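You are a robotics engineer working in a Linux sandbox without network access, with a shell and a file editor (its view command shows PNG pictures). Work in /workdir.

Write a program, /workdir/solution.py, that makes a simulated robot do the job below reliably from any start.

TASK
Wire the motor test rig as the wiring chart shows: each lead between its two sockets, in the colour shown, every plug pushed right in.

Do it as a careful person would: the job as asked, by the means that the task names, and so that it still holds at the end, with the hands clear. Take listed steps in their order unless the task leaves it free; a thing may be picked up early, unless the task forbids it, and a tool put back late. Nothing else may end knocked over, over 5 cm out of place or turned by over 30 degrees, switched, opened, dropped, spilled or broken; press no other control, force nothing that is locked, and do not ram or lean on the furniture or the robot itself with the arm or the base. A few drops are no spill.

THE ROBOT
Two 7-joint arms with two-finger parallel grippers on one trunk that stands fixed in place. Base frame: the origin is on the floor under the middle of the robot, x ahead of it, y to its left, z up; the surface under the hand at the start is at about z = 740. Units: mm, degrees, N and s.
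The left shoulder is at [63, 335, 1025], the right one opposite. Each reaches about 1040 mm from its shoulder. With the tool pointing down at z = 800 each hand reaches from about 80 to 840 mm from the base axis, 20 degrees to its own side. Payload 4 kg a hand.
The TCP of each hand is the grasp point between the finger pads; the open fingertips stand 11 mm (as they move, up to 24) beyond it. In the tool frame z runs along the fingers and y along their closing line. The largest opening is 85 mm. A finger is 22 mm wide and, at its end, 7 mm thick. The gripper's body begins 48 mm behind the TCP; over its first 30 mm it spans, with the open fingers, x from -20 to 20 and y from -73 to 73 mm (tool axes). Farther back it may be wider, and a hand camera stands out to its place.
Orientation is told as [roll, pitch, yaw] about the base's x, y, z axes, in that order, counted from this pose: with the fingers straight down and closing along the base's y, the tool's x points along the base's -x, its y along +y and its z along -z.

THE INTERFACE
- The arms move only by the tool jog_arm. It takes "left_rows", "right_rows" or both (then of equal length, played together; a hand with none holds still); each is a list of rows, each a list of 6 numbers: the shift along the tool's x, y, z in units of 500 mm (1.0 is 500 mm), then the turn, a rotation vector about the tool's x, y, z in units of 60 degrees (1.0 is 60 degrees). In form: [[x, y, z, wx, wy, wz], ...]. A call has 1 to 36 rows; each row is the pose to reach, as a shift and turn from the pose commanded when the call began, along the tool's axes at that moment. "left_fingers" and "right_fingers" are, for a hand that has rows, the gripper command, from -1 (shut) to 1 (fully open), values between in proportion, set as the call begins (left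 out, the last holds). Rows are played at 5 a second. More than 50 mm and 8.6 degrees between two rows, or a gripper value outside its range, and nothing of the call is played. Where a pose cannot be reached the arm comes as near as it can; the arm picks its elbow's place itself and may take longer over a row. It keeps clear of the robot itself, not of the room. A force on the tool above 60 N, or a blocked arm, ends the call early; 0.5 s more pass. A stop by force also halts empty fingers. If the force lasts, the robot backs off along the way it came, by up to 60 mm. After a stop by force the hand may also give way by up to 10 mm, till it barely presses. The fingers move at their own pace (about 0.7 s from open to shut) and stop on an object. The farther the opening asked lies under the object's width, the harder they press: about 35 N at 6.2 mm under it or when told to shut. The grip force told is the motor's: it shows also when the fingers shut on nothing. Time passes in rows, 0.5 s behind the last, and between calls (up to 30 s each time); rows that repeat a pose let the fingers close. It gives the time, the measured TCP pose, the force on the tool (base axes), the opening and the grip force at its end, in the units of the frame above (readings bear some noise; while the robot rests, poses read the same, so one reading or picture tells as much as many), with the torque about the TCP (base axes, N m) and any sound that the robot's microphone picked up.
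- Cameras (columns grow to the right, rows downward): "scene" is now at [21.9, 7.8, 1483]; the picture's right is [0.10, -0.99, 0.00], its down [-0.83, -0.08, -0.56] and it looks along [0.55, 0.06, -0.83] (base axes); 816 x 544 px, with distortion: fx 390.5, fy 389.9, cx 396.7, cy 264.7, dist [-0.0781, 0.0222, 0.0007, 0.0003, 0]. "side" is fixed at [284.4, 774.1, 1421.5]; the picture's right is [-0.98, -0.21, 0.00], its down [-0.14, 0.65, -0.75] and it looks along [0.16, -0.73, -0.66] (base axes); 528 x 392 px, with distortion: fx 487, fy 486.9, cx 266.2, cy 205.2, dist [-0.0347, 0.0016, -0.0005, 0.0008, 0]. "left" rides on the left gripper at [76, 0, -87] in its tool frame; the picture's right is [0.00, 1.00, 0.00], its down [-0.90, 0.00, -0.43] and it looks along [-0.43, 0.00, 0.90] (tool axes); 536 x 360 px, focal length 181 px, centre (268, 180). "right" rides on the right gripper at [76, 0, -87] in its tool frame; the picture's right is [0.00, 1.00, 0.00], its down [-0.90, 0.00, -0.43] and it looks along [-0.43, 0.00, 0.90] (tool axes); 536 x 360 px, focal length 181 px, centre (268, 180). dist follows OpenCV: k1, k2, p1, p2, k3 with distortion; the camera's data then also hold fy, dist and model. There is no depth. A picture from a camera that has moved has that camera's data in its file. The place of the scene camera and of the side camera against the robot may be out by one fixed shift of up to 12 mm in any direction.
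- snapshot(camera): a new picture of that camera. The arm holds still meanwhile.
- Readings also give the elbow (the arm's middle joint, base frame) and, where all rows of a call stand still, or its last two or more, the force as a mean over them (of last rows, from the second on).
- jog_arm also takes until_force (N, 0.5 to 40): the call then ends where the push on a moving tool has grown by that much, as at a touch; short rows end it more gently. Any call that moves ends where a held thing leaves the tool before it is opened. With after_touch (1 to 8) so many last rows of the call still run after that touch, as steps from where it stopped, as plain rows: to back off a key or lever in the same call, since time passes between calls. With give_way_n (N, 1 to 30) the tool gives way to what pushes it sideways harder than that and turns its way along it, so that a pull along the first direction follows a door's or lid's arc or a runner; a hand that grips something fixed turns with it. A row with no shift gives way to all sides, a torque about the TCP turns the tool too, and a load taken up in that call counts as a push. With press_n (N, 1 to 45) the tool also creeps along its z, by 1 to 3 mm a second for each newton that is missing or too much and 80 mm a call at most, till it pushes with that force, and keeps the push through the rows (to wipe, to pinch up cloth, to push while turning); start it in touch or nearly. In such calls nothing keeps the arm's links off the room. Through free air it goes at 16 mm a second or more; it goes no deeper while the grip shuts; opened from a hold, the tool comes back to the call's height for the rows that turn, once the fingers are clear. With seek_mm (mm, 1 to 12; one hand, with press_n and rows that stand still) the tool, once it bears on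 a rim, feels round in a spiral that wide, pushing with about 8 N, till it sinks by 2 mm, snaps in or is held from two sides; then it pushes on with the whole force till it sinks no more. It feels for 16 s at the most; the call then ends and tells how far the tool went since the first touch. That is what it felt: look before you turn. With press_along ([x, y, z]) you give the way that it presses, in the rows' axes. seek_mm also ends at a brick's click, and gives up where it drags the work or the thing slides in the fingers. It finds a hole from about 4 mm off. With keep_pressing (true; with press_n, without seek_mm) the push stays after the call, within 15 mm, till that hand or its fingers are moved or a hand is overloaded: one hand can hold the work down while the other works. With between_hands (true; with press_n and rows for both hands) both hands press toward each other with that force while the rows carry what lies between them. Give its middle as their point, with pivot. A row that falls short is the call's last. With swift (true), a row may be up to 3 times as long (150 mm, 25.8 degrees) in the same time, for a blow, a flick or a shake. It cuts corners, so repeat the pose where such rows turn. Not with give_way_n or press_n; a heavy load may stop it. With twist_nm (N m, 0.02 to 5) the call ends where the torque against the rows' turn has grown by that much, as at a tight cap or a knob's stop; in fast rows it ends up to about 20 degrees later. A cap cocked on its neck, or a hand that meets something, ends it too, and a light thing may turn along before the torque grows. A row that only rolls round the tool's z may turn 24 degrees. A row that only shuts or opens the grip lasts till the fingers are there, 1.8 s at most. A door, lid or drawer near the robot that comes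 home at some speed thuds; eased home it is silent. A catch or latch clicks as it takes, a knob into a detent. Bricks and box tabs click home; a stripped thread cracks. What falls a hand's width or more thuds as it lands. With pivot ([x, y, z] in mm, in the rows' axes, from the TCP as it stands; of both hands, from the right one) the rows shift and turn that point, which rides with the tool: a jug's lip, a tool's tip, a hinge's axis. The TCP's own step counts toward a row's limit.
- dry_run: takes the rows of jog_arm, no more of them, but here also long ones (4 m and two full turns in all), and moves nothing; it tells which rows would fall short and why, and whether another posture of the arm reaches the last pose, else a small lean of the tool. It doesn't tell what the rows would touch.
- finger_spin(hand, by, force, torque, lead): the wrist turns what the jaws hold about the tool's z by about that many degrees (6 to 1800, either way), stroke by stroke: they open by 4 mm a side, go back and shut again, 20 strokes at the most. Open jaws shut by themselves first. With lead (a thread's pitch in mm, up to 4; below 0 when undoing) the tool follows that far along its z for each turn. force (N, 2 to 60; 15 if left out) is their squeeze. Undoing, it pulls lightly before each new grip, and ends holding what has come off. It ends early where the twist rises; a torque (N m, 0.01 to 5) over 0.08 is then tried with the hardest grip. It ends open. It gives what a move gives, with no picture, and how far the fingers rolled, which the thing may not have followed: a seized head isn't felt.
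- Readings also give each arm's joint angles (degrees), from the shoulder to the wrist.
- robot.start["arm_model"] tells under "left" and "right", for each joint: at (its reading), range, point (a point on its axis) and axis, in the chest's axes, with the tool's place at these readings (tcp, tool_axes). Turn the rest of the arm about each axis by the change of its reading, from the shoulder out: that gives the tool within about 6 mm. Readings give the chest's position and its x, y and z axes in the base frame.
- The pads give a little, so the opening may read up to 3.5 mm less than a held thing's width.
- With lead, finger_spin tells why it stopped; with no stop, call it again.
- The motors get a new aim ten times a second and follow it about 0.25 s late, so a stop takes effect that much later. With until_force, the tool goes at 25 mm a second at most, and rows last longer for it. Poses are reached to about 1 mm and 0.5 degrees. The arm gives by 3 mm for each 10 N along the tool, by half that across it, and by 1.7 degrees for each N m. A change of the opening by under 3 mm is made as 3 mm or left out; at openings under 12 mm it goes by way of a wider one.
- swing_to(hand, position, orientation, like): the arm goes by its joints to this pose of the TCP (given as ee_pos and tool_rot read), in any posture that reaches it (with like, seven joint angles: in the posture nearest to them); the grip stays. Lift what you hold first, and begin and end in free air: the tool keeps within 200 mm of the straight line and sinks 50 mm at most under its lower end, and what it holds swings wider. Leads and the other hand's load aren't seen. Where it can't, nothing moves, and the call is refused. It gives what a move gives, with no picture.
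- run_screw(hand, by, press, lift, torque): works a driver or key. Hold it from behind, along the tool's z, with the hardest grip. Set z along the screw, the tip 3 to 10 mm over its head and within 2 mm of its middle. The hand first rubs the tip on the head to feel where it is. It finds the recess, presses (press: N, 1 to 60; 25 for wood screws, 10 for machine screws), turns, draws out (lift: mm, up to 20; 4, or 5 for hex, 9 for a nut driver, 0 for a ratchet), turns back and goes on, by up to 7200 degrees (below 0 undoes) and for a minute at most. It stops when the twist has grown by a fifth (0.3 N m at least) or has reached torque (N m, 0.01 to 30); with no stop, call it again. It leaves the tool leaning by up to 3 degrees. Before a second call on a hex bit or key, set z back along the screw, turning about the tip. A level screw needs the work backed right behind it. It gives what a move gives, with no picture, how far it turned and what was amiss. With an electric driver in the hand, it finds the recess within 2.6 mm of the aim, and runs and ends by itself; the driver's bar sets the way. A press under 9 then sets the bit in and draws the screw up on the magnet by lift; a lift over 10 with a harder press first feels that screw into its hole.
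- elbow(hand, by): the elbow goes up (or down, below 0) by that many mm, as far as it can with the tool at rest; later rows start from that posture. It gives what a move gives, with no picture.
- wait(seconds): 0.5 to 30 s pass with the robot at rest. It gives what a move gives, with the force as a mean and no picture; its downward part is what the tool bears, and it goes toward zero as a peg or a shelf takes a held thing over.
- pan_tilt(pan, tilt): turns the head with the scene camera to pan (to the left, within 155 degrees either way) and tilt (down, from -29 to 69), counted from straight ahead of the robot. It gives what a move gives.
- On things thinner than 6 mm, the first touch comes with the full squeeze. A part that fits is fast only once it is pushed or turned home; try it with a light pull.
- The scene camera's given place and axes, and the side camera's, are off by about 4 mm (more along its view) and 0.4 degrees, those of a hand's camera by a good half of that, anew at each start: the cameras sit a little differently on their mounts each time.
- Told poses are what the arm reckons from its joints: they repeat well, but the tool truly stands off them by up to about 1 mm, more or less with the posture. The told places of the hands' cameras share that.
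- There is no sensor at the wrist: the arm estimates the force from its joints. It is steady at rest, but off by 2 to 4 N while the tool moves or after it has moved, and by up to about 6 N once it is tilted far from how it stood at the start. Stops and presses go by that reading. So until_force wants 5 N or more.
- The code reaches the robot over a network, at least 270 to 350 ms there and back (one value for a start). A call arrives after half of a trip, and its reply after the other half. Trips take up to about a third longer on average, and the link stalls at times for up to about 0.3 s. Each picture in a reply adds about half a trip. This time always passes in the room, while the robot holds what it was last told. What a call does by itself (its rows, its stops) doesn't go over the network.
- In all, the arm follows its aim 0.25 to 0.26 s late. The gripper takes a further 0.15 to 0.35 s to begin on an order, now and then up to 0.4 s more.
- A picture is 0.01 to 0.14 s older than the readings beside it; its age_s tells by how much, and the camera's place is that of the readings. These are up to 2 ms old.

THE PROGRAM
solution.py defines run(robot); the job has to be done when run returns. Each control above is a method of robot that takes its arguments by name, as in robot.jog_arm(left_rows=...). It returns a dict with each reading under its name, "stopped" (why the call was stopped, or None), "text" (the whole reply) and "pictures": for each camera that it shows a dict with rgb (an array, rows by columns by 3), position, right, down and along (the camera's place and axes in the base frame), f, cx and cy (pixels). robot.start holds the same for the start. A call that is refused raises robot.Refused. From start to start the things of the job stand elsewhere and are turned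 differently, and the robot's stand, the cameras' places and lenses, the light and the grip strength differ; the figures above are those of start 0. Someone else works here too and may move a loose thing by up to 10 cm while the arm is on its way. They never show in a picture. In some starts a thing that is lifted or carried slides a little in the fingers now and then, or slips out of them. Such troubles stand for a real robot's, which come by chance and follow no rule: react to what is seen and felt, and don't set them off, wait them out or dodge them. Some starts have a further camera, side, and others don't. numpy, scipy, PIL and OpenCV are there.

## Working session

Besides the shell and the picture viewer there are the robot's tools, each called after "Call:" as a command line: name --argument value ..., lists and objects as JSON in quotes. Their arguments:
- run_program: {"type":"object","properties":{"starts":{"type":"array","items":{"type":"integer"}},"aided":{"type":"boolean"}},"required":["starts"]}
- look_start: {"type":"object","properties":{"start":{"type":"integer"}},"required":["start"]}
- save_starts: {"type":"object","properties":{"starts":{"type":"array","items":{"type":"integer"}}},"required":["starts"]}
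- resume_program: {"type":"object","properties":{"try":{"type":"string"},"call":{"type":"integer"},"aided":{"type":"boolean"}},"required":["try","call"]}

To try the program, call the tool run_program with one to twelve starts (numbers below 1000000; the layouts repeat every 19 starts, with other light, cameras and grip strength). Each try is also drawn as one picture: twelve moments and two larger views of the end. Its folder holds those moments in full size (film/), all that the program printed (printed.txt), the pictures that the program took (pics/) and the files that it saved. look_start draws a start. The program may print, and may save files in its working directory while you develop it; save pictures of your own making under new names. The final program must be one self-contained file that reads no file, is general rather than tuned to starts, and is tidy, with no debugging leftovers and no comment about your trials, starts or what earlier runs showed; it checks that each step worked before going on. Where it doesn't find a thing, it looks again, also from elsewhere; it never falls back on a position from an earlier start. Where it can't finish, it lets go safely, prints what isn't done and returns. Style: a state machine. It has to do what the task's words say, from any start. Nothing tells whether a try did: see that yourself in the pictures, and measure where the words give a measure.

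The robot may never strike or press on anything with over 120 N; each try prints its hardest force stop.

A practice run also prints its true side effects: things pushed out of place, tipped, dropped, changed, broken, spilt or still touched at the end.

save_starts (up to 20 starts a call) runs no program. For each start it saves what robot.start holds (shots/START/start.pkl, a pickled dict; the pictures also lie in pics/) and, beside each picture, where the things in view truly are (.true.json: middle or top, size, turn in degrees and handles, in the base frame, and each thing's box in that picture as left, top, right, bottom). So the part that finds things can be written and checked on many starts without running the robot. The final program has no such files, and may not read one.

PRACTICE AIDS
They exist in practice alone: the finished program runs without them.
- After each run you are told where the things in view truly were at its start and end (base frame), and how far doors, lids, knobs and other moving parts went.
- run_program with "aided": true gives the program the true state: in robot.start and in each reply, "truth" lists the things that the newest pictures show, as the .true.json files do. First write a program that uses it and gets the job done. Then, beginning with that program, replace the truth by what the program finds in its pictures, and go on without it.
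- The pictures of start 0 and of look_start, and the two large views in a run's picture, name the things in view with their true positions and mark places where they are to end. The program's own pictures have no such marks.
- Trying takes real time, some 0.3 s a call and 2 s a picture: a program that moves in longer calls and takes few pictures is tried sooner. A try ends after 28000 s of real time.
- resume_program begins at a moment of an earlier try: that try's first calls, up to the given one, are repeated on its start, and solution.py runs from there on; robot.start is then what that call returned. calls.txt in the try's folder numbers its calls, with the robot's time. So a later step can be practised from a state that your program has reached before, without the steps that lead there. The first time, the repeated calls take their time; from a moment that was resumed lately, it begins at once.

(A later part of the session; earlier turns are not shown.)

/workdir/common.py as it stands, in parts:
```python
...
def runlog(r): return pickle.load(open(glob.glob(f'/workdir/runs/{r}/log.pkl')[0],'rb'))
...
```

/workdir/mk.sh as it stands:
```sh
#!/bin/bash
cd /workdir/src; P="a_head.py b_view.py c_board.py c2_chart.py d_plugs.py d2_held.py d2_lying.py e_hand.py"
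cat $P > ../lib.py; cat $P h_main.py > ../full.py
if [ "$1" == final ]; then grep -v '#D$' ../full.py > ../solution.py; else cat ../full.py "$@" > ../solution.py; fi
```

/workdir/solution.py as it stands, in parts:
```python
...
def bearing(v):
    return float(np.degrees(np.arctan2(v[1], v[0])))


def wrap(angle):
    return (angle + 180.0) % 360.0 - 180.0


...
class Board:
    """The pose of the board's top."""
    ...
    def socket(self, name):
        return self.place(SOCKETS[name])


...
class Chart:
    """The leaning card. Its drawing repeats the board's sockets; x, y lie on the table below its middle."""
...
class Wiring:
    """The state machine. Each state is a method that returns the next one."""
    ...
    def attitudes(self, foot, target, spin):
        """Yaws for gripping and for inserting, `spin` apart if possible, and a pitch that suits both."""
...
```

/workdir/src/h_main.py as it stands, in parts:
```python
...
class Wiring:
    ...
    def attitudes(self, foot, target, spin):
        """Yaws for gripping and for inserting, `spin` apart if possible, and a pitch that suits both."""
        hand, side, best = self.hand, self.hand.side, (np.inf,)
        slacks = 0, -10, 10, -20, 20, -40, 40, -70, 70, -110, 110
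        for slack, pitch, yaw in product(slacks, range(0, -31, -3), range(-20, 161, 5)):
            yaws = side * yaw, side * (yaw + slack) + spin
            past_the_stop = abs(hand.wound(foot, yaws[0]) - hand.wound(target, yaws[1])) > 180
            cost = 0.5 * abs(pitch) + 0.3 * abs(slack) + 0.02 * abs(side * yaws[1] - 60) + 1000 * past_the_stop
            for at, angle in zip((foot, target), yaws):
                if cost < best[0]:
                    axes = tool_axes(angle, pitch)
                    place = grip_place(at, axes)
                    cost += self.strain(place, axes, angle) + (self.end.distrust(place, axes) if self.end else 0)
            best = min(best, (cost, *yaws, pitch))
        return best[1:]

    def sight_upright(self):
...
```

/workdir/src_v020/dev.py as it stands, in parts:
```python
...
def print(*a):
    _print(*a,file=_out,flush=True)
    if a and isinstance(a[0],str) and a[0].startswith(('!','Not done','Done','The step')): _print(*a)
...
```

```bash
cd /workdir && python - <<'E'
from common import *
L=runlog('021_start134')
for i in (94,95,96):
    n,k,r=L[i]
    print(i,n,len(k.get('left_rows',[])))
    print(r['text'])
E
sed -n 200,235p runs/021_start134/log.txt; sed -n 620,660p runs/021_start153/log.txt
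```

```text
94 jog_arm 1
t: 188.2
left_ee_pos: [726.2, 79.7, 793.9]
left_tool_rot: [0.2, 0.1, 20.0]
left_wrist_force: [-1.2, -0.7, 0.7]
left_mean force: [-1.09, -0.73, 0.79]
left_ft_torque: [-0.09, -0.2, -0.04]
left_opening: 12.7
left_finger_force: 45.0
left_joint angles: [16.5, 74.2, -22.5, 25.1, 21.8, 82.7, 134.1]
left_elbow: [448.9, 220.9, 1142.1]
right_ee_pos: [349.9, -480.0, 1030.3]
right_tool_rot: [0.0, 0.1, -80.0]
right_wrist_force: [0.5, -0.7, 0.4]
right_mean force: [0.46, -0.73, 0.29]
right_ft_torque: [0.12, -0.01, 0.0]
right_opening: 85.3
right_finger_force: 0.1
right_joint angles: [-30.0, 4.2, -2.5, 105.3, 0.1, 70.6, 127.4]
right_elbow: [84.1, -350.0, 1444.1]
left joints allow a turn about the tool's z of: [40.0, -320.0]
chest position: [0.0, 0.1, 1024.8]
chest axes: [[1.0, 0.0, 0.0], [0.0, 1.0, 0.0], [0.0, 0.0, 1.0]]
head pan, tilt: [-10.9, 50.4]
95 jog_arm 11
t: 190.5
left_ee_pos: [725.7, 52.8, 869.2]
left_tool_rot: [-0.3, -0.3, 18.2]
left_wrist_force: [-1.2, -0.4, 0.6]
left_ft_torque: [-0.02, -0.2, -0.29]
left_opening: 12.7
left_finger_force: 44.7
left_joint angles: [22.2, 77.4, -20.8, 2.2, 20.6, 100.1, 138.8]
left_elbow: [442.1, 180.1, 1119.2]
left hand out of reach, approached as far as the arm can: row 7 (row 7: joint 4 at its end (1 is at the shoulder); short by 10.0 mm and 1.0 degrees)
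right_ee_pos: [349.8, -480.1, 1030.3]
right_tool_rot: [0.0, 0.1, -80.0]
right_wrist_force: [0.4, -0.9, 0.5]
right_ft_torque: [0.14, -0.03, 0.01]
right_opening: 85.3
right_finger_force: 0.1
right_joint angles: [-30.0, 4.2, -2.5, 105.3, 0.1, 70.6, 127.4]
right_elbow: [84.1, -350.0, 1444.1]
left joints allow a turn about the tool's z of: [30.0, -310.0]
chest position: [0.0, 0.1, 1024.8]
chest axes: [[1.0, 0.0, 0.0], [0.0, 1.0, 0.0], [0.0, 0.0, 1.0]]
head pan, tilt: [-10.9, 50.4]
96 jog_arm 7
t: 193.1
left_ee_pos: [686.0, 79.6, 835.7]
left_tool_rot: [0.0, 0.0, 19.6]
left_wrist_force: [-1.0, -1.9, 1.0]
left_mean force: [-0.73, -1.6, 1.33]
left_ft_torque: [0.29, -0.13, 0.01]
left_opening: 12.7
left_finger_force: 44.3
left_joint angles: [16.5, 62.8, -16.9, 42.7, 15.4, 76.1, 132.2]
left_elbow: [419.9, 230.1, 1218.9]
right_ee_pos: [349.9, -480.0, 1030.3]
right_tool_rot: [0.0, 0.1, -80.0]
right_wrist_force: [0.5, -0.9, 0.5]
right_mean force: [0.53, -0.88, 0.51]
right_ft_torque: [0.14, -0.02, 0.02]
right_opening: 85.3
right_finger_force: 0.0
right_joint angles: [-30.0, 4.2, -2.5, 105.3, 0.1, 70.6, 127.4]
right_elbow: [84.1, -350.0, 1444.1]
left joints allow a turn about the tool's z of: [50.0, -330.0]
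chest position: [0.0, 0.1, 1024.8]
chest axes: [[1.0, 0.0, 0.0], [0.0, 1.0, 0.0], [0.0, 0.0, 1.0]]
head pan, tilt: [-10.9, 50.4]
  #103 210.1 l [350.3, 479.8, 1030.4] [0.2, 0.2, 79.8] F [0.3, -0.9, 0.5] o 27.3 j7 128  
  #104 swing_to left [350.0, 480.0, 1030.0] [0.0, 0.0, 80.0] [-27.0, 5.0, 0.0, 105.0, 0.0, 70.0, 127.0]
===== find BATTERY -
  #105 215.7 l [638.1, 156.5, 843.7] [-0.3, -0.2, 90.0] F [-2.7, -0.4, 0.6] o 27.3 j7 70 {'fingers': -0.36} 
  #106 snapshot left
  #107 219.9 l [694.8, 85.0, 838.6] [-0.1, -20.9, 35.2] F [-0.5, -0.8, 0.2] o 27.3 j7 100 {'fingers': -0.36} 
  #108 snapshot left
plug [685.9   79.2  757.94] [-0.59  0.27  0.  ] 0.87 cord 135.0
===== pick BATTERY -
  #109 222.3 l [683.3, 75.9, 821.9] [0.1, -18.3, 45.0] F [-0.1, -0.1, 0.7] o 27.3 j7 93  
  #110 224.1 l [682.2, 76.8, 793.7] [0.0, -17.8, 45.0] F [0.8, -0.5, 1.6] o 27.3 j7 92  
  #111 225.8 l [682.2, 76.8, 793.8] [0.0, -17.8, 45.0] F [0.8, -0.5, 1.5] o 12.7 j7 92 {'fingers': -1.0} 
===== carry BATTERY -
  #112 229.1 l [725.2, 4.2, 868.9] [-0.1, -18.1, 30.5] F [-1.1, 0.0, -0.6] o 12.7 j7 111  
===== aim BATTERY -
  #113 snapshot left
rings 4 [ 0.09 -0.08  0.    0.01]
aim (array([-1.08, -0.93,  0.22]), -0.1)
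  #114 232.3 l [723.9, 4.0, 834.5] [0.2, -17.7, 29.9] F [0.2, -0.9, 0.8] o 12.7 j7 110 {'l_force': 12} 
  #115 snapshot left
rings 4 [ 0.07  0.04  0.   -0.01]
aim (array([-0.21,  0.18,  0.06]), -0.1)
===== insert BATTERY -
  #116 234.4 l [723.6, 3.2, 829.9] [-0.1, -18.1, 30.5] F [-0.6, 0.9, -0.7] o 12.7 j7 108 {'l_force': 12} 
  #117 237.0 l [723.8, 4.6, 821.1] [0.0, -17.5, 30.5] F [-0.7, -0.8, 1.7] o 12.7 j7 109 {'l_force': 6} row 9 (left): the force on the tool changed by as much as wa
touch 3.6
  #118 238.7 l [723.8, 4.7, 815.9] [0.0, -17.6, 30.6] F [-0.1, -1.0, 5.4] o 12.7 j7 108 {'press_n': 10, 'e_way_n': 1} 
direct 8.8
sought 8.8
  #119 241.2 l [723.2, 5.0, 809.5] [-1.1, -18.0, 31.0] F [-3.5, 0.5, 19.3] o 12.7 j7 107 {'press_n': 20, 'e_way_n': 1} heard: snap
RESULT BATTERY - True 15.1 miss [-0.16  1.21  0.03] bias [-0.12  0.   -0.  ]
  #120 243.5 l [723.1, 5.0, 809.4] [-1.0, -18.0, 30.9] F [-0.7, -0.8, 1.0] o 27.3 j7 107 {'fingers': -0.36} 
  #121 245.1 l [720.9, 6.8, 844.6] [-0.4, -17.3, 30.7] F [-0.3, -0.6, -1.0] o 27.3 j7 109  
===== choose BATTERY -
===== find BATTERY +
  #122 248.0 l [774.7, 80.2, 839.6] [-0.3, -6.1, -5.0] F [-1.2, -0.4, -0.2] o 27.3 j7 165 {'fingers': -0.36} left hand out of reach, approached as far as the arm can: ro
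sought 8.9
  #328 638.7 r [683.9, -147.6, 809.9] [0.6, -1.8, -105.4] F [-1.7, -0.9, 20.1] o 12.9 j7 54 {'press_n': 20, 'e_way_n': 1} heard: snap
RESULT V+ True 15.3 miss [-0.35 -0.38  0.01] bias [-0.31 -0.   -0.  ]
  #329 641.0 r [683.8, -147.5, 809.7] [0.6, -1.9, -105.4] F [0.5, 0.1, 0.4] o 26.9 j7 54 {'fingers': -0.36} 
  #330 642.6 r [681.7, -148.3, 845.2] [0.1, -1.9, -105.3] F [0.7, -0.3, -0.2] o 26.9 j7 54  
===== choose V+
===== find OUT
  #331 645.8 r [767.7, -279.2, 844.2] [0.0, -2.9, -150.1] F [-0.9, -1.7, 0.4] o 26.9 j7 26 {'fingers': -0.36} right hand out of reach, approached as far as the arm can: r
  #332 snapshot right
plug [ 804.71 -269.37  757.88] [-0.76  0.29  0.  ] 0.79 cord 230.0
===== pick OUT
  #333 649.7 r [777.5, -275.8, 836.9] [0.3, -2.2, -119.3] F [0.4, -0.8, 0.2] o 26.9 j7 56  right hand out of reach, approached as far as the arm can: r
! bad grip OUT 26.9
  #334 650.7 r [777.6, -276.1, 837.3] [0.2, -2.0, -119.4] F [0.4, -0.7, 0.3] o 26.9 j7 56 {'fingers': -0.36} 
  #335 652.4 r [775.4, -276.0, 859.8] [0.3, -1.6, -119.4] F [-0.3, -1.0, -0.7] o 26.9 j7 56  right hand out of reach, approached as far as the arm can: r
===== choose OUT
  #336 657.5 r [349.5, -479.0, 1029.7] [-0.1, -0.1, -80.3] F [-0.3, -0.4, 0.1] o 26.9 j7 129  
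  #337 swing_to right [350.0, -480.0, 1030.0] [0.0, 0.0, -80.0] [-27.0, 5.0, 0.0, 105.0, 0.0, 70.0, 127.0]
===== find OUT
  #338 664.1 r [755.6, -345.4, 845.8] [0.2, 0.0, -90.1] F [-0.6, -0.5, -0.1] o 26.9 j7 91 {'fingers': -0.36} 
  #339 snapshot right
  #340 668.3 r [814.8, -275.4, 839.4] [0.0, -11.8, -30.2] F [0.0, -1.3, 0.2] o 26.9 j7 140 {'fingers': -0.36} 
  #341 snapshot right
plug [ 805.63 -268.38  757.88] [0.92 0.99 0.  ] 0.83 cord 230.0
===== pick OUT
  #342 670.2 r [803.2, -267.5, 822.2] [0.1, -12.3, -29.8] F [1.4, -0.6, 0.0] o 26.9 j7 138  
  #343 672.0 r [803.6, -267.0, 793.7] [0.0, -11.9, -29.7] F [1.1, -0.6, -0.2] o 26.9 j7 138  
  #344 673.5 r [803.8, -266.8, 794.1] [0.1, -11.9, -30.3] F [0.9, -0.7, 0.0] o 12.9 j7 138 {'fingers': -1.0} 
===== carry OUT
  #345 677.3 r [724.7, -129.7, 868.8] [-0.1, -11.8, -14.8] F [0.9, -1.1, -0.3] o 12.9 j7 139  
===== aim OUT
  #346 snapshot right
rings 1 [-0.06  0.53 -0.    0.  ]
aim (array([-0.21, -0.  ,  0.03]), -0.0)
  #347 680.4 r [725.3, -129.6, 834.9] [-0.1, -11.8, -14.8] F [1.1, -0.7, -0.1] o 12.9 j7 138 {'l_force': 12} 
  #348 snapshot right
rings 1 [ 0.18 -0.1   0.   -0.  ]
aim (array([-0.21, -0.  ,  0.04]), -0.1)
===== insert OUT
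  #349 682.4 r [725.4, -129.6, 831.5] [-0.1, -12.3, -15.3] F [0.8, -0.3, -0.7] o 12.9 j7 137 {'l_force': 12} 
  #350 685.0 r [725.2, -129.3, 820.3] [0.4, -12.1, -15.0] F [1.7, -1.1, 4.4] o 12.9 j7 138 {'l_force': 6} 
```

```bash
cd /workdir && python - <<'E'
p='src/h_main.py'
s=open(p).read()
old="""            best = min(best, (cost, *yaws, pitch))
        return best[1:]
"""
new="""            if cost < best[0]:
                best = cost, *yaws, pitch
        return best[1:]
"""
assert old in s
s=s.replace(old,new)
open(p,'w').write(s)
E
grep -n "min(best\|max(best" src/*.py; ./mk.sh dev.py; cat src/c2_chart.py | sed -n 1,45p; sed -n 1,40p src/c_board.py; grep -n "^chart\|^mount" runs/021_start134/log.txt runs/021_start153/log.txt
```

```text
# --------------------------------------------------------------------------------------- the chart

class Chart:
    """The leaning card. Its drawing repeats the board's sockets; x, y lie on the table below its middle."""

    def __init__(self, x, y, z, yaw, lean=CHART_LEAN):
        self.foot, self.yaw, self.lean = np.array([x, y, z], float), float(yaw), float(lean)
        self.slope = np.cos(np.radians(lean)) * UP + np.sin(np.radians(lean)) * heading(yaw)

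    def place(self, local):
        local = np.asarray(local, float) * CHART_SCALE
        return self.foot + (local[..., :1] + CHART_RISE) * self.slope + local[..., 1:2] * heading(self.yaw + 90)

    def clearance(self, points):
        """How far the points lie in front of the card."""
        return (np.asarray(points, float) - self.foot) @ np.cross(self.slope, heading(self.yaw + 90))


def ink_dots(view, chart, local, step):
    """A map of dot-sized marks on the card."""
    paper = view.sample(view.rgb.min(2), chart.place(local)).astype(np.float32) + 5
    size = int(22 / step) | 1
    ink = 1 - paper / cv2.morphologyEx(paper, cv2.MORPH_CLOSE, np.ones((size, size)))
    size = int(7 / step) | 1
    return cv2.morphologyEx(np.clip(ink, 0, 0.65), cv2.MORPH_OPEN, np.ones((size, size))) / 0.65


def search_chart(view, board):
    """Find the chart behind the board. None unless every dot of its drawing shows."""
    step, dots = 2.5, np.array(list(SOCKETS.values()))
    local = level_grid((-200, 260), (-450, 450), 0, step)[..., :2]
    best = (-np.inf,)
    for behind in range(140, 420, 45):
        for yaw in range(-32, 33, 4):
            chart = Chart(board.origin[0] + behind, board.origin[1], board.table, yaw)
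            ink = cv2.blur(ink_dots(view, chart, local, step), (3, 3))
            score = sum(ndimage.shift(ink, -np.round(dot / step), order=0) for dot in dots)
            i = np.unravel_index(np.argmax(score), score.shape)
            if score[i] > best[0]:
                best = (score[i], chart, local[i])
    _, chart, shift = best
    patch = level_grid((-20, 20.1), (-20, 20.1), 0, 1.0)[..., :2]
    middles = []
    for dot in dots + shift:
        weight = ink_dots(view, chart, dot + patch, 1.0) ** 2 * (np.linalg.norm(patch, axis=-1) < 10)
# --------------------------------------------------------------------------------------- the board

class Board:
    """The pose of the board's top."""

    def __init__(self, x, y, z, yaw):
        self.origin, self.yaw = np.array([x, y, z], float), float(yaw)

    @property
    def pose(self):
        return np.r_[self.origin, self.yaw]

    @property
    def table(self):
        return self.origin[2] - BOARD_HEIGHT

    def place(self, local):
        local = np.asarray(local, float)
        return self.origin + local[..., :1] * heading(self.yaw) + local[..., 1:2] * heading(self.yaw + 90)

    def local(self, points):
        d = np.asarray(points, float) - self.origin
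        return np.stack([d @ heading(self.yaw), d @ heading(self.yaw + 90), d[..., 2]], -1)

    def socket(self, name):
        return self.place(SOCKETS[name])


def search_board(view, guess, reach, swing):
    """Match the pattern of sockets and the red driver within this shift and turn of the guess."""
    step = 2.0
    x, y, z = guess.origin
    grid = level_grid((x - reach - 130, x + reach + 130), (y - reach - 130, y + reach + 130), z, step)
    rgb = view.sample(view.rgb, grid).astype(np.float32) + 8
    grey = np.log(rgb.mean(2))
    around = cv2.morphologyEx(cv2.blur(grey, (2, 2)), cv2.MORPH_CLOSE, np.ones((9, 9)), anchor=(4, 4))
    spots = np.clip(around - cv2.blur(grey, (5, 5)), 0, 0.4) / 0.4
    spots = spots - cv2.blur(spots, (13, 13))
    red = cv2.blur(ramp((rgb[..., 0] - rgb[..., 1:].max(2)) / rgb[..., 0], 0.3, 0.5), (19, 19))
    marks = [(spots, at, 1.0) for at in RINGS.values()] + [(red, DRIVER, 5.0)]
runs/021_start134/log.txt:7:chart None [639. -98. 774.   0.] 8
runs/021_start134/log.txt:21:mount [ 1.94  0.43  0.33 -0.13 -0.11 -0.02] [636.35 -94.11 773.94  -0.02] white [171.95 155.26 159.02]
runs/021_start134/log.txt:339:mount [ 2.16 -1.67 -4.99 -0.2  -0.13  0.06] [637.71 -93.91 773.     0.02] white [172.99 158.74 169.4 ]
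runs/021_start153/log.txt:7:chart None [635. -94. 774.   0.] 8
runs/021_start153/log.txt:21:mount [ 3.    0.88  2.88 -0.26  0.39 -0.03] [635.23 -92.17 774.08  -0.06] white [211.87 183.79 177.24]
runs/021_start153/log.txt:329:mount [ 1.34  0.7  -1.76  0.02  0.04  0.02] [635.41 -92.28 773.88   0.05] white [208.68 183.42 178.11]
```

```bash
cd /workdir && cat > t10.py <<'E'
import importlib.util, numpy as np, time, types, sys
def load(p):
    sp=importlib.util.spec_from_file_location('m',p); m=importlib.util.module_from_spec(sp); sp.loader.exec_module(m); return m
new=load('solution.py'); old=load('solution_v020.py')
for name,m in (('v020',old),('new',new)):
    w=m.Wiring(types.SimpleNamespace(start={}))
    w.board=m.Board(636,-94,774,0); w.chart=m.Chart(900,-94,740,0)
    for h,foot,sock,cord in ((0,(726.65,79.33,757.94),'BATTERY -',140),(1,(804.7,-269.4,757.9),'OUT',230),(0,(766,79.3,758),'BATTERY +',140)):
        w.hand=w.hands[h]; foot=np.array(foot); hand=w.hand
        way=hand.side*m.bearing(foot-w.board.socket(sock)); way=np.clip(way,115,150)
        for spin in (0,np.clip(m.wrap(hand.side*way-cord),-110,110)):
            t=time.process_time(); a=w.attitudes(foot,w.board.socket(sock),spin)
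            print(name,sock,spin,a,round(time.process_time()-t,2))
E
python t10.py
```

```text
v020 BATTERY - 0 (15, 15, -12) 0.16
v020 BATTERY - -25.0 (40, np.float64(15.0), -12) 0.15
v020 OUT 0 (-85, -85, -12) 0.1
v020 OUT 15.0 (-115, np.float64(-100.0), -12) 0.11
v020 BATTERY + 0 (15, 15, -18) 0.2
v020 BATTERY + -25.0 (30, np.float64(5.0), -15) 0.19
new BATTERY - 0 (15, 15, -12) 0.07
new BATTERY - -25.0 (40, np.float64(15.0), -12) 0.07
new OUT 0 (-35, -35, -12) 0.06
new OUT 15.0 (-35, np.float64(-20.0), -12) 0.06
new BATTERY + 0 (15, 15, -18) 0.1
new BATTERY + -25.0 (30, np.float64(5.0), -15) 0.09
```

```bash
cd /workdir && ./mk.sh final && python -c "import solution" && awk 'length>120' solution.py | wc -l && grep -n "#D\|truth\|open(\|pickle" solution.py; grep -n "print" solution.py; wc -l solution.py; cp -r src src_v022; cp solution.py solution_v022.py
```

```text
0
20:# The grey rings round them belong to a print that is a little smaller than the board.
314:    """The colour of the board's white print round these sockets."""
383:    def print_at(local):
390:        shade[name] = print_at(dot + core).mean(0)
402:        ink = 1 - print_at(start + t * span + bows)
905:                print(f"The step '{state.__name__}' broke off: {error}")
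909:        print("Not done: no plug is home in " + ", ".join(missing) if missing else "Done: every lead is wired.")
1496 solution.py
```

Call:
run_program --starts '[200,201,202,203,204,205,206,207,208,209,210,213]'

```text
start 200: the program ran to its end; ended at 558 s after 289 calls; force stops 0; side effects: none; picture: runs/022_start200/film.png
truly, at the start (base frame, mm): yellow lead middle [496.0, 283.0, 748.0]; yellow plug middle [476.0, 180.0, 766.0], turned 90.0 degrees; yellow plug middle [516.0, 180.0, 766.0], turned 90.0 degrees; blue lead middle [576.0, 282.0, 748.0]; blue plug middle [556.0, 180.0, 766.0], turned 90.0 degrees; blue plug middle [596.0, 180.0, 766.0], turned 90.0 degrees; black lead middle [656.0, 283.0, 748.0]; black plug middle [636.0, 180.0, 766.0], turned 90.0 degrees; black plug middle [676.0, 180.0, 766.0], turned 90.0 degrees; red lead middle [736.0, 283.0, 748.0]; red plug middle [716.0, 180.0, 766.0], turned 90.0 degrees; red plug middle [756.0, 180.0, 766.0], turned 90.0 degrees; yellow lead middle [496.0, -273.0, 748.0]; yellow plug middle [476.0, -170.0, 766.0], turned -90.0 degrees; yellow plug middle [516.0, -170.0, 766.0], turned -90.0 degrees; blue lead middle [576.0, -273.0, 748.0]
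truly, at the end (base frame, mm): yellow lead middle [551.0, 185.0, 763.0]; yellow plug middle [578.0, 103.0, 783.0], turned 142.0 degrees; yellow plug middle [630.0, 100.0, 783.0], turned 147.0 degrees; blue lead middle [558.0, 151.0, 768.0]; blue plug middle [575.0, 59.0, 783.0], turned 112.0 degrees; blue plug middle [627.0, 56.0, 783.0], turned 115.0 degrees; black lead middle [638.0, 158.0, 769.0]; black plug middle [675.0, 53.0, 783.0], turned 113.0 degrees; black plug middle [722.0, 94.0, 783.0], turned 121.0 degrees; red lead middle [698.0, 123.0, 783.0]; red plug middle [719.0, 50.0, 782.0], turned 113.0 degrees; red plug middle [716.0, 0.0, 783.0], turned 112.0 degrees; yellow lead middle [523.0, -146.0, 769.0]; yellow plug middle [566.0, -97.0, 783.0], turned -140.0 degrees; yellow plug middle [621.0, -56.0, 783.0], turned -138.0 degrees; blue lead middle [528.0, -157.0, 767.0]
Done: every lead is wired.

start 201: the program ran to its end; ended at 534 s after 285 calls; force stops 0; side effects: none; picture: runs/022_start201/film.png
truly, at the start (base frame, mm): yellow lead middle [496.0, 283.0, 748.0]; yellow plug middle [476.0, 180.0, 766.0], turned 90.0 degrees; yellow plug middle [516.0, 180.0, 766.0], turned 90.0 degrees; blue lead middle [576.0, 283.0, 748.0]; blue plug middle [556.0, 180.0, 766.0], turned 90.0 degrees; blue plug middle [596.0, 180.0, 766.0], turned 90.0 degrees; black lead middle [656.0, 283.0, 748.0]; black plug middle [636.0, 180.0, 766.0], turned 90.0 degrees; black plug middle [676.0, 180.0, 766.0], turned 90.0 degrees; red lead middle [736.0, 283.0, 748.0]; red plug middle [716.0, 180.0, 766.0], turned 90.0 degrees; red plug middle [756.0, 180.0, 766.0], turned 90.0 degrees; yellow lead middle [496.0, -272.0,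 748.0]; yellow plug middle [476.0, -170.0, 766.0], turned -90.0 degrees; yellow plug middle [516.0, -170.0, 766.0], turned -90.0 degrees; blue lead middle [576.0, -273.0, 748.0]
truly, at the end (base frame, mm): yellow lead middle [501.0, 194.0, 761.0]; yellow plug middle [527.0, 110.0, 783.0], turned 125.0 degrees; yellow plug middle [579.0, 104.0, 783.0], turned 134.0 degrees; blue lead middle [519.0, 164.0, 775.0]; blue plug middle [522.0, 66.0, 783.0], turned 109.0 degrees; blue plug middle [574.0, 61.0, 783.0], turned 113.0 degrees; black lead middle [596.0, 167.0, 769.0]; black plug middle [622.0, 56.0, 783.0], turned 109.0 degrees; black plug middle [670.0, 95.0, 783.0], turned 109.0 degrees; red lead middle [657.0, 125.0, 782.0]; red plug middle [666.0, 52.0, 782.0], turned 110.0 degrees; red plug middle [661.0, 2.0, 783.0], turned 110.0 degrees; yellow lead middle [500.0, -162.0, 764.0]; yellow plug middle [507.0, -89.0, 783.0], turned -119.0 degrees; yellow plug middle [563.0, -51.0, 783.0], turned -120.0 degrees; blue lead middle [484.0, -160.0, 764.0]
Done: every lead is wired.

start 202: the program ran to its end; ended at 558 s after 286 calls; force stops 0; side effects: none; picture: runs/022_start202/film.png
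truly, at the start (base frame, mm): yellow lead middle [446.0, 283.0, 748.0]; yellow plug middle [426.0, 180.0, 766.0], turned 90.0 degrees; yellow plug middle [466.0, 180.0, 766.0], turned 90.0 degrees; blue lead middle [526.0, 282.0, 748.0]; blue plug middle [506.0, 180.0, 766.0], turned 90.0 degrees; blue plug middle [546.0, 180.0, 766.0], turned 90.0 degrees; black lead middle [606.0, 283.0, 748.0]; black plug middle [586.0, 180.0, 766.0], turned 90.0 degrees; black plug middle [626.0, 180.0, 766.0], turned 90.0 degrees; red lead middle [686.0, 283.0, 748.0]; red plug middle [666.0, 180.0, 766.0], turned 90.0 degrees; red plug middle [706.0, 180.0, 766.0], turned 90.0 degrees; yellow lead middle [446.0, -273.0, 748.0]; yellow plug middle [426.0, -170.0, 766.0], turned -90.0 degrees; yellow plug middle [466.0, -170.0, 766.0], turned -90.0 degrees; blue lead middle [526.0, -273.0, 748.0]
truly, at the end (base frame, mm): yellow lead middle [462.0, 195.0, 761.0]; yellow plug middle [485.0, 107.0, 783.0], turned 128.0 degrees; yellow plug middle [537.0, 107.0, 783.0], turned 133.0 degrees; blue lead middle [473.0, 160.0, 774.0]; blue plug middle [485.0, 63.0, 783.0], turned 115.0 degrees; blue plug middle [537.0, 63.0, 783.0], turned 114.0 degrees; black lead middle [549.0, 171.0, 768.0]; black plug middle [585.0, 62.0, 783.0], turned 117.0 degrees; black plug middle [629.0, 106.0, 783.0], turned 112.0 degrees; red lead middle [614.0, 135.0, 782.0]; red plug middle [628.0, 62.0, 783.0], turned 115.0 degrees; red plug middle [628.0, 12.0, 783.0], turned 116.0 degrees; yellow lead middle [482.0, -165.0, 763.0]; yellow plug middle [484.0, -93.0, 782.0], turned -125.0 degrees; yellow plug middle [536.0, -49.0, 783.0], turned -119.0 degrees; blue lead middle [471.0, -167.0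, 765.0]
Done: every lead is wired.

start 203: the program ran to its end; ended at 526 s after 284 calls; force stops 0; side effects: none; picture: runs/022_start203/film.png
truly, at the start (base frame, mm): yellow lead middle [446.0, 183.0, 748.0]; yellow plug middle [426.0, 80.0, 766.0], turned 90.0 degrees; yellow plug middle [466.0, 80.0, 766.0], turned 90.0 degrees; blue lead middle [526.0, 183.0, 748.0]; blue plug middle [506.0, 80.0, 766.0], turned 90.0 degrees; blue plug middle [546.0, 80.0, 766.0], turned 90.0 degrees; black lead middle [606.0, 183.0, 748.0]; black plug middle [586.0, 80.0, 766.0], turned 90.0 degrees; black plug middle [626.0, 80.0, 766.0], turned 90.0 degrees; red lead middle [686.0, 183.0, 748.0]; red plug middle [666.0, 80.0, 766.0], turned 90.0 degrees; red plug middle [706.0, 80.0, 766.0], turned 90.0 degrees; yellow lead middle [446.0, -372.0, 748.0]; yellow plug middle [426.0, -270.0, 766.0], turned -90.0 degrees; yellow plug middle [466.0, -270.0, 766.0], turned -90.0 degrees; blue lead middle [526.0, -373.0, 748.0]
truly, at the end (base frame, mm): yellow lead middle [454.0, 72.0, 760.0]; yellow plug middle [496.0, -1.0, 783.0], turned 132.0 degrees; yellow plug middle [548.0, -2.0, 783.0], turned 135.0 degrees; blue lead middle [481.0, 51.0, 775.0]; blue plug middle [495.0, -45.0, 783.0], turned 114.0 degrees; blue plug middle [547.0, -46.0, 783.0], turned 112.0 degrees; black lead middle [560.0, 62.0, 769.0]; black plug middle [595.0, -46.0, 783.0], turned 115.0 degrees; black plug middle [640.0, -3.0, 782.0], turned 114.0 degrees; red lead middle [622.0, 26.0, 783.0]; red plug middle [639.0, -47.0, 783.0], turned 115.0 degrees; red plug middle [639.0, -97.0, 783.0], turned 113.0 degrees; yellow lead middle [482.0, -271.0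, 769.0]; yellow plug middle [493.0, -201.0, 783.0], turned -132.0 degrees; yellow plug middle [546.0, -158.0, 783.0], turned -125.0 degrees; blue lead middle [475.0, -273.0, 763.0]
Done: every lead is wired.

start 204: the program ran to its end; ended at 546 s after 284 calls; force stops 0; side effects: none; picture: runs/022_start204/film.png
truly, at the start (base frame, mm): yellow lead middle [446.0, 283.0, 748.0]; yellow plug middle [426.0, 180.0, 766.0], turned 90.0 degrees; yellow plug middle [466.0, 180.0, 766.0], turned 90.0 degrees; blue lead middle [526.0, 283.0, 748.0]; blue plug middle [506.0, 180.0, 766.0], turned 90.0 degrees; blue plug middle [546.0, 180.0, 766.0], turned 90.0 degrees; black lead middle [606.0, 283.0, 748.0]; black plug middle [586.0, 180.0, 766.0], turned 90.0 degrees; black plug middle [626.0, 180.0, 766.0], turned 90.0 degrees; red lead middle [686.0, 283.0, 748.0]; red plug middle [666.0, 180.0, 766.0], turned 90.0 degrees; red plug middle [706.0, 180.0, 766.0], turned 90.0 degrees; yellow lead middle [446.0, -272.0, 748.0]; yellow plug middle [426.0, -170.0, 766.0], turned -90.0 degrees; yellow plug middle [466.0, -170.0, 766.0], turned -90.0 degrees; blue lead middle [526.0, -273.0, 748.0]
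truly, at the end (base frame, mm): yellow lead middle [457.0, 192.0, 762.0]; yellow plug middle [462.0, 95.0, 783.0], turned 114.0 degrees; yellow plug middle [514.0, 94.0, 782.0], turned 120.0 degrees; blue lead middle [459.0, 150.0, 768.0]; blue plug middle [461.0, 51.0, 783.0], turned 113.0 degrees; blue plug middle [513.0, 50.0, 783.0], turned 117.0 degrees; black lead middle [525.0, 156.0, 769.0]; black plug middle [561.0, 49.0, 783.0], turned 114.0 degrees; black plug middle [606.0, 92.0, 782.0], turned 115.0 degrees; red lead middle [599.0, 120.0, 782.0]; red plug middle [605.0, 48.0, 783.0], turned 114.0 degrees; red plug middle [604.0, -2.0, 783.0], turned 114.0 degrees; yellow lead middle [464.0, -180.0, 764.0]; yellow plug middle [457.0, -105.0, 783.0], turned -117.0 degrees; yellow plug middle [510.0, -62.0, 783.0], turned -117.0 degrees; blue lead middle [431.0, -172.0, 764.0]
Done: every lead is wired.

start 205: the program ran to its end; ended at 741 s after 354 calls; force stops 0; side effects: none; picture: runs/022_start205/film.png
truly, at the start (base frame, mm): yellow lead middle [446.0, 233.0, 748.0]; yellow plug middle [426.0, 130.0, 766.0], turned 90.0 degrees; yellow plug middle [466.0, 130.0, 766.0], turned 90.0 degrees; blue lead middle [526.0, 233.0, 748.0]; blue plug middle [506.0, 130.0, 766.0], turned 90.0 degrees; blue plug middle [546.0, 130.0, 766.0], turned 90.0 degrees; black lead middle [606.0, 233.0, 748.0]; black plug middle [586.0, 130.0, 766.0], turned 90.0 degrees; black plug middle [626.0, 130.0, 766.0], turned 90.0 degrees; red lead middle [642.0, 193.0, 755.0]; red plug middle [660.0, 106.0, 746.0], turned -120.0 degrees; red plug middle [706.0, 130.0, 766.0], turned 90.0 degrees; yellow lead middle [446.0, -322.0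, 748.0]; yellow plug middle [426.0, -220.0, 766.0], turned -90.0 degrees; yellow plug middle [466.0, -220.0, 766.0], turned -90.0 degrees; blue lead middle [526.0, -323.0, 748.0]
truly, at the end (base frame, mm): yellow lead middle [457.0, 136.0, 764.0]; yellow plug middle [469.0, 41.0, 782.0], turned 120.0 degrees; yellow plug middle [521.0, 41.0, 783.0], turned 123.0 degrees; blue lead middle [461.0, 95.0, 769.0]; blue plug middle [469.0, -3.0, 783.0], turned 115.0 degrees; blue plug middle [521.0, -3.0, 783.0], turned 117.0 degrees; black lead middle [537.0, 108.0, 767.0]; black plug middle [569.0, -2.0, 783.0], turned 116.0 degrees; black plug middle [613.0, 42.0, 782.0], turned 115.0 degrees; red lead middle [657.0, 40.0, 779.0]; red plug middle [613.0, -2.0, 783.0], turned 119.0 degrees; red plug middle [614.0, -52.0, 783.0], turned 111.0 degrees; yellow lead middle [470.0, -231.0, 765.0]; yellow plug middle [470.0, -159.0, 783.0], turned -125.0 degrees; yellow plug middle [522.0, -115.0, 783.0], turned -119.0 degrees; blue lead middle [438.0, -222.0, 765.0]
Done: every lead is wired.

start 206: the program ran to its end; ended at 534 s after 288 calls; force stops 0; side effects: none; picture: runs/022_start206/film.png
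truly, at the start (base frame, mm): yellow lead middle [396.0, 333.0, 748.0]; yellow plug middle [376.0, 230.0, 766.0], turned 90.0 degrees; yellow plug middle [416.0, 230.0, 766.0], turned 90.0 degrees; blue lead middle [476.0, 332.0, 748.0]; blue plug middle [456.0, 230.0, 766.0], turned 90.0 degrees; blue plug middle [496.0, 230.0, 766.0], turned 90.0 degrees; black lead middle [556.0, 333.0, 748.0]; black plug middle [536.0, 230.0, 766.0], turned 90.0 degrees; black plug middle [576.0, 230.0, 766.0], turned 90.0 degrees; red lead middle [636.0, 333.0, 748.0]; red plug middle [616.0, 230.0, 766.0], turned 90.0 degrees; red plug middle [656.0, 230.0, 766.0], turned 90.0 degrees; yellow lead middle [396.0, -223.0, 748.0]; yellow plug middle [376.0, -120.0, 766.0], turned -90.0 degrees; yellow plug middle [416.0, -120.0, 766.0], turned -90.0 degrees; blue lead middle [476.0, -223.0, 748.0]
truly, at the end (base frame, mm): yellow lead middle [434.0, 246.0, 762.0]; yellow plug middle [467.0, 169.0, 783.0], turned 146.0 degrees; yellow plug middle [518.0, 163.0, 783.0], turned 149.0 degrees; blue lead middle [450.0, 218.0, 771.0]; blue plug middle [462.0, 125.0, 783.0], turned 109.0 degrees; blue plug middle [513.0, 119.0, 783.0], turned 110.0 degrees; black lead middle [531.0, 222.0, 769.0]; black plug middle [561.0, 114.0, 783.0], turned 109.0 degrees; black plug middle [610.0, 153.0, 783.0], turned 115.0 degrees; red lead middle [587.0, 182.0, 782.0]; red plug middle [605.0, 109.0, 783.0], turned 110.0 degrees; red plug middle [599.0, 60.0, 783.0], turned 112.0 degrees; yellow lead middle [417.0, -93.0, 767.0]; yellow plug middle [445.0, -30.0, 783.0], turned -126.0 degrees; yellow plug middle [501.0, 8.0, 783.0], turned -120.0 degrees; blue lead middle [406.0, -89.0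, 768.0]
Done: every lead is wired.

start 207: the program ran to its end; ended at 629 s after 327 calls; force stops 0; side effects: none; picture: runs/022_start207/film.png
truly, at the start (base frame, mm): yellow lead middle [446.0, 283.0, 748.0]; yellow plug middle [426.0, 180.0, 766.0], turned 90.0 degrees; yellow plug middle [466.0, 180.0, 766.0], turned 90.0 degrees; blue lead middle [526.0, 282.0, 748.0]; blue plug middle [506.0, 180.0, 766.0], turned 90.0 degrees; blue plug middle [546.0, 180.0, 766.0], turned 90.0 degrees; black lead middle [606.0, 283.0, 748.0]; black plug middle [586.0, 180.0, 766.0], turned 90.0 degrees; black plug middle [626.0, 180.0, 766.0], turned 90.0 degrees; red lead middle [686.0, 283.0, 748.0]; red plug middle [666.0, 180.0, 766.0], turned 90.0 degrees; red plug middle [706.0, 180.0, 766.0], turned 90.0 degrees; yellow lead middle [446.0, -273.0, 748.0]; yellow plug middle [426.0, -170.0, 766.0], turned -90.0 degrees; yellow plug middle [466.0, -170.0, 766.0], turned -90.0 degrees; blue lead middle [526.0, -273.0, 748.0]
truly, at the end (base frame, mm): yellow lead middle [447.0, 207.0, 760.0]; yellow plug middle [464.0, 117.0, 783.0], turned 121.0 degrees; yellow plug middle [516.0, 116.0, 783.0], turned 138.0 degrees; blue lead middle [453.0, 171.0, 775.0]; blue plug middle [463.0, 73.0, 783.0], turned 115.0 degrees; blue plug middle [515.0, 72.0, 783.0], turned 116.0 degrees; black lead middle [534.0, 183.0, 765.0]; black plug middle [563.0, 71.0, 783.0], turned 116.0 degrees; black plug middle [608.0, 115.0, 783.0], turned 114.0 degrees; red lead middle [597.0, 143.0, 782.0]; red plug middle [607.0, 71.0, 783.0], turned 114.0 degrees; red plug middle [606.0, 21.0, 783.0], turned 115.0 degrees; yellow lead middle [453.0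, -154.0, 765.0]; yellow plug middle [461.0, -83.0, 783.0], turned -116.0 degrees; yellow plug middle [513.0, -40.0, 783.0], turned -116.0 degrees; blue lead middle [439.0, -153.0, 765.0]
Done: every lead is wired.

start 208: the program ran to its end; ended at 558 s after 284 calls; force stops 0; side effects: none; picture: runs/022_start208/film.png
truly, at the start (base frame, mm): yellow lead middle [346.0, 183.0, 748.0]; yellow plug middle [326.0, 80.0, 766.0], turned 90.0 degrees; yellow plug middle [366.0, 80.0, 766.0], turned 90.0 degrees; blue lead middle [426.0, 183.0, 748.0]; blue plug middle [406.0, 80.0, 766.0], turned 90.0 degrees; blue plug middle [446.0, 80.0, 766.0], turned 90.0 degrees; black lead middle [506.0, 183.0, 748.0]; black plug middle [486.0, 80.0, 766.0], turned 90.0 degrees; black plug middle [526.0, 80.0, 766.0], turned 90.0 degrees; red lead middle [586.0, 183.0, 748.0]; red plug middle [566.0, 80.0, 766.0], turned 90.0 degrees; red plug middle [606.0, 80.0, 766.0], turned 90.0 degrees; yellow lead middle [346.0, -372.0, 748.0]; yellow plug middle [326.0, -270.0, 766.0], turned -90.0 degrees; yellow plug middle [366.0, -270.0, 766.0], turned -90.0 degrees; blue lead middle [426.0, -373.0, 748.0]
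truly, at the end (base frame, mm): yellow lead middle [360.0, 90.0, 762.0]; yellow plug middle [385.0, 3.0, 783.0], turned 126.0 degrees; yellow plug middle [437.0, 1.0, 783.0], turned 130.0 degrees; blue lead middle [377.0, 58.0, 774.0]; blue plug middle [383.0, -41.0, 783.0], turned 112.0 degrees; blue plug middle [435.0, -43.0, 783.0], turned 112.0 degrees; black lead middle [450.0, 64.0, 769.0]; black plug middle [483.0, -45.0, 783.0], turned 113.0 degrees; black plug middle [529.0, -2.0, 783.0], turned 116.0 degrees; red lead middle [514.0, 27.0, 782.0]; red plug middle [527.0, -46.0, 783.0], turned 113.0 degrees; red plug middle [525.0, -96.0, 783.0], turned 112.0 degrees; yellow lead middle [374.0, -271.0, 768.0]; yellow plug middle [377.0, -197.0, 783.0], turned -124.0 degrees; yellow plug middle [431.0, -155.0, 783.0], turned -120.0 degrees; blue lead middle [365.0, -271.0, 764.0]
Done: every lead is wired.

start 209: the program ran to its end; ended at 545 s after 294 calls; force stops 0; side effects: none; picture: runs/022_start209/film.png
truly, at the start (base frame, mm): yellow lead middle [396.0, 383.0, 748.0]; yellow plug middle [376.0, 280.0, 766.0], turned 90.0 degrees; yellow plug middle [416.0, 280.0, 766.0], turned 90.0 degrees; blue lead middle [476.0, 383.0, 748.0]; blue plug middle [456.0, 280.0, 766.0], turned 90.0 degrees; blue plug middle [496.0, 280.0, 766.0], turned 90.0 degrees; black lead middle [556.0, 383.0, 748.0]; black plug middle [536.0, 280.0, 766.0], turned 90.0 degrees; black plug middle [576.0, 280.0, 766.0], turned 90.0 degrees; red lead middle [636.0, 383.0, 748.0]; red plug middle [616.0, 280.0, 766.0], turned 90.0 degrees; red plug middle [656.0, 280.0, 766.0], turned 90.0 degrees; yellow lead middle [396.0, -172.0,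 748.0]; yellow plug middle [376.0, -70.0, 766.0], turned -90.0 degrees; yellow plug middle [416.0, -70.0, 766.0], turned -90.0 degrees; blue lead middle [476.0, -173.0, 748.0]
truly, at the end (base frame, mm): yellow lead middle [422.0, 223.0, 806.0]; yellow plug middle [476.0, 216.0, 783.0], turned 148.0 degrees; yellow plug middle [527.0, 213.0, 783.0], turned 148.0 degrees; blue lead middle [451.0, 263.0, 780.0]; blue plug middle [473.0, 173.0, 783.0], turned 111.0 degrees; blue plug middle [525.0, 169.0, 783.0], turned 118.0 degrees; black lead middle [536.0, 272.0, 769.0]; black plug middle [573.0, 166.0, 783.0], turned 112.0 degrees; black plug middle [619.0, 207.0, 783.0], turned 122.0 degrees; red lead middle [597.0, 236.0, 783.0]; red plug middle [617.0, 164.0, 783.0], turned 112.0 degrees; red plug middle [613.0, 114.0, 783.0], turned 111.0 degrees; yellow lead middle [423.0, -36.0, 768.0]; yellow plug middle [463.0, 17.0, 783.0], turned -135.0 degrees; yellow plug middle [518.0, 58.0, 783.0], turned -129.0 degrees; blue lead middle [422.0, -40.0, 768.0]
Done: every lead is wired.

start 210: the program ran to its end; ended at 712 s after 339 calls; force stops 0; side effects: none; picture: runs/022_start210/film.png
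truly, at the start (base frame, mm): yellow lead middle [546.0, 183.0, 748.0]; yellow plug middle [526.0, 80.0, 766.0], turned 90.0 degrees; yellow plug middle [566.0, 80.0, 766.0], turned 90.0 degrees; blue lead middle [626.0, 183.0, 748.0]; blue plug middle [606.0, 80.0, 766.0], turned 90.0 degrees; blue plug middle [646.0, 80.0, 766.0], turned 90.0 degrees; black lead middle [706.0, 183.0, 748.0]; black plug middle [686.0, 80.0, 766.0], turned 90.0 degrees; black plug middle [726.0, 80.0, 766.0], turned 90.0 degrees; red lead middle [786.0, 183.0, 748.0]; red plug middle [766.0, 80.0, 766.0], turned 90.0 degrees; red plug middle [806.0, 80.0, 766.0], turned 90.0 degrees; yellow lead middle [546.0, -372.0, 748.0]; yellow plug middle [526.0, -270.0, 766.0], turned -90.0 degrees; yellow plug middle [566.0, -270.0, 766.0], turned -90.0 degrees; blue lead middle [626.0, -373.0, 748.0]
truly, at the end (base frame, mm): yellow lead middle [561.0, 96.0, 761.0]; yellow plug middle [584.0, 7.0, 783.0], turned 128.0 degrees; yellow plug middle [636.0, 7.0, 782.0], turned 133.0 degrees; blue lead middle [572.0, 61.0, 774.0]; blue plug middle [584.0, -37.0, 783.0], turned 116.0 degrees; blue plug middle [636.0, -37.0, 783.0], turned 114.0 degrees; black lead middle [644.0, 69.0, 769.0]; black plug middle [684.0, -37.0, 783.0], turned 120.0 degrees; black plug middle [728.0, 7.0, 782.0], turned 118.0 degrees; red lead middle [709.0, 34.0, 783.0]; red plug middle [728.0, -37.0, 783.0], turned 115.0 degrees; red plug middle [728.0, -87.0, 783.0], turned 123.0 degrees; yellow lead middle [583.0, -265.0, 764.0]; yellow plug middle [584.0, -193.0, 783.0], turned -124.0 degrees; yellow plug middle [636.0, -149.0, 783.0], turned -121.0 degrees; blue lead middle [572.0, -267.0, 765.0]
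Done: every lead is wired.

start 213: the program ran to its end; ended at 764 s after 387 calls; force stops 0; side effects: none; picture: runs/022_start213/film.png
truly, at the start (base frame, mm): yellow lead middle [496.0, 283.0, 748.0]; yellow plug middle [476.0, 180.0, 766.0], turned 90.0 degrees; yellow plug middle [516.0, 180.0, 766.0], turned 90.0 degrees; blue lead middle [576.0, 282.0, 748.0]; blue plug middle [556.0, 180.0, 766.0], turned 90.0 degrees; blue plug middle [596.0, 180.0, 766.0], turned 90.0 degrees; black lead middle [656.0, 283.0, 748.0]; black plug middle [636.0, 180.0, 766.0], turned 90.0 degrees; black plug middle [676.0, 180.0, 766.0], turned 90.0 degrees; red lead middle [736.0, 283.0, 748.0]; red plug middle [716.0, 180.0, 766.0], turned 90.0 degrees; red plug middle [756.0, 180.0, 766.0], turned 90.0 degrees; yellow lead middle [496.0, -273.0, 748.0]; yellow plug middle [476.0, -170.0, 766.0], turned -90.0 degrees; yellow plug middle [516.0, -170.0, 766.0], turned -90.0 degrees; blue lead middle [576.0, -273.0, 748.0]
truly, at the end (base frame, mm): yellow lead middle [561.0, 183.0, 770.0]; yellow plug middle [547.0, 115.0, 783.0], turned 142.0 degrees; yellow plug middle [599.0, 115.0, 783.0], turned 151.0 degrees; blue lead middle [552.0, 162.0, 773.0]; blue plug middle [546.0, 71.0, 783.0], turned 98.0 degrees; blue plug middle [598.0, 70.0, 783.0], turned 112.0 degrees; black lead middle [619.0, 184.0, 770.0]; black plug middle [646.0, 70.0, 783.0], turned 116.0 degrees; black plug middle [691.0, 114.0, 783.0], turned 112.0 degrees; red lead middle [675.0, 143.0, 782.0]; red plug middle [690.0, 70.0, 783.0], turned 115.0 degrees; red plug middle [690.0, 20.0, 783.0], turned 113.0 degrees; yellow lead middle [517.0, -145.0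, 767.0]; yellow plug middle [546.0, -85.0, 783.0], turned -128.0 degrees; yellow plug middle [598.0, -41.0, 783.0], turned -120.0 degrees; blue lead middle [510.0, -146.0, 767.0]
Done: every lead is wired.
```

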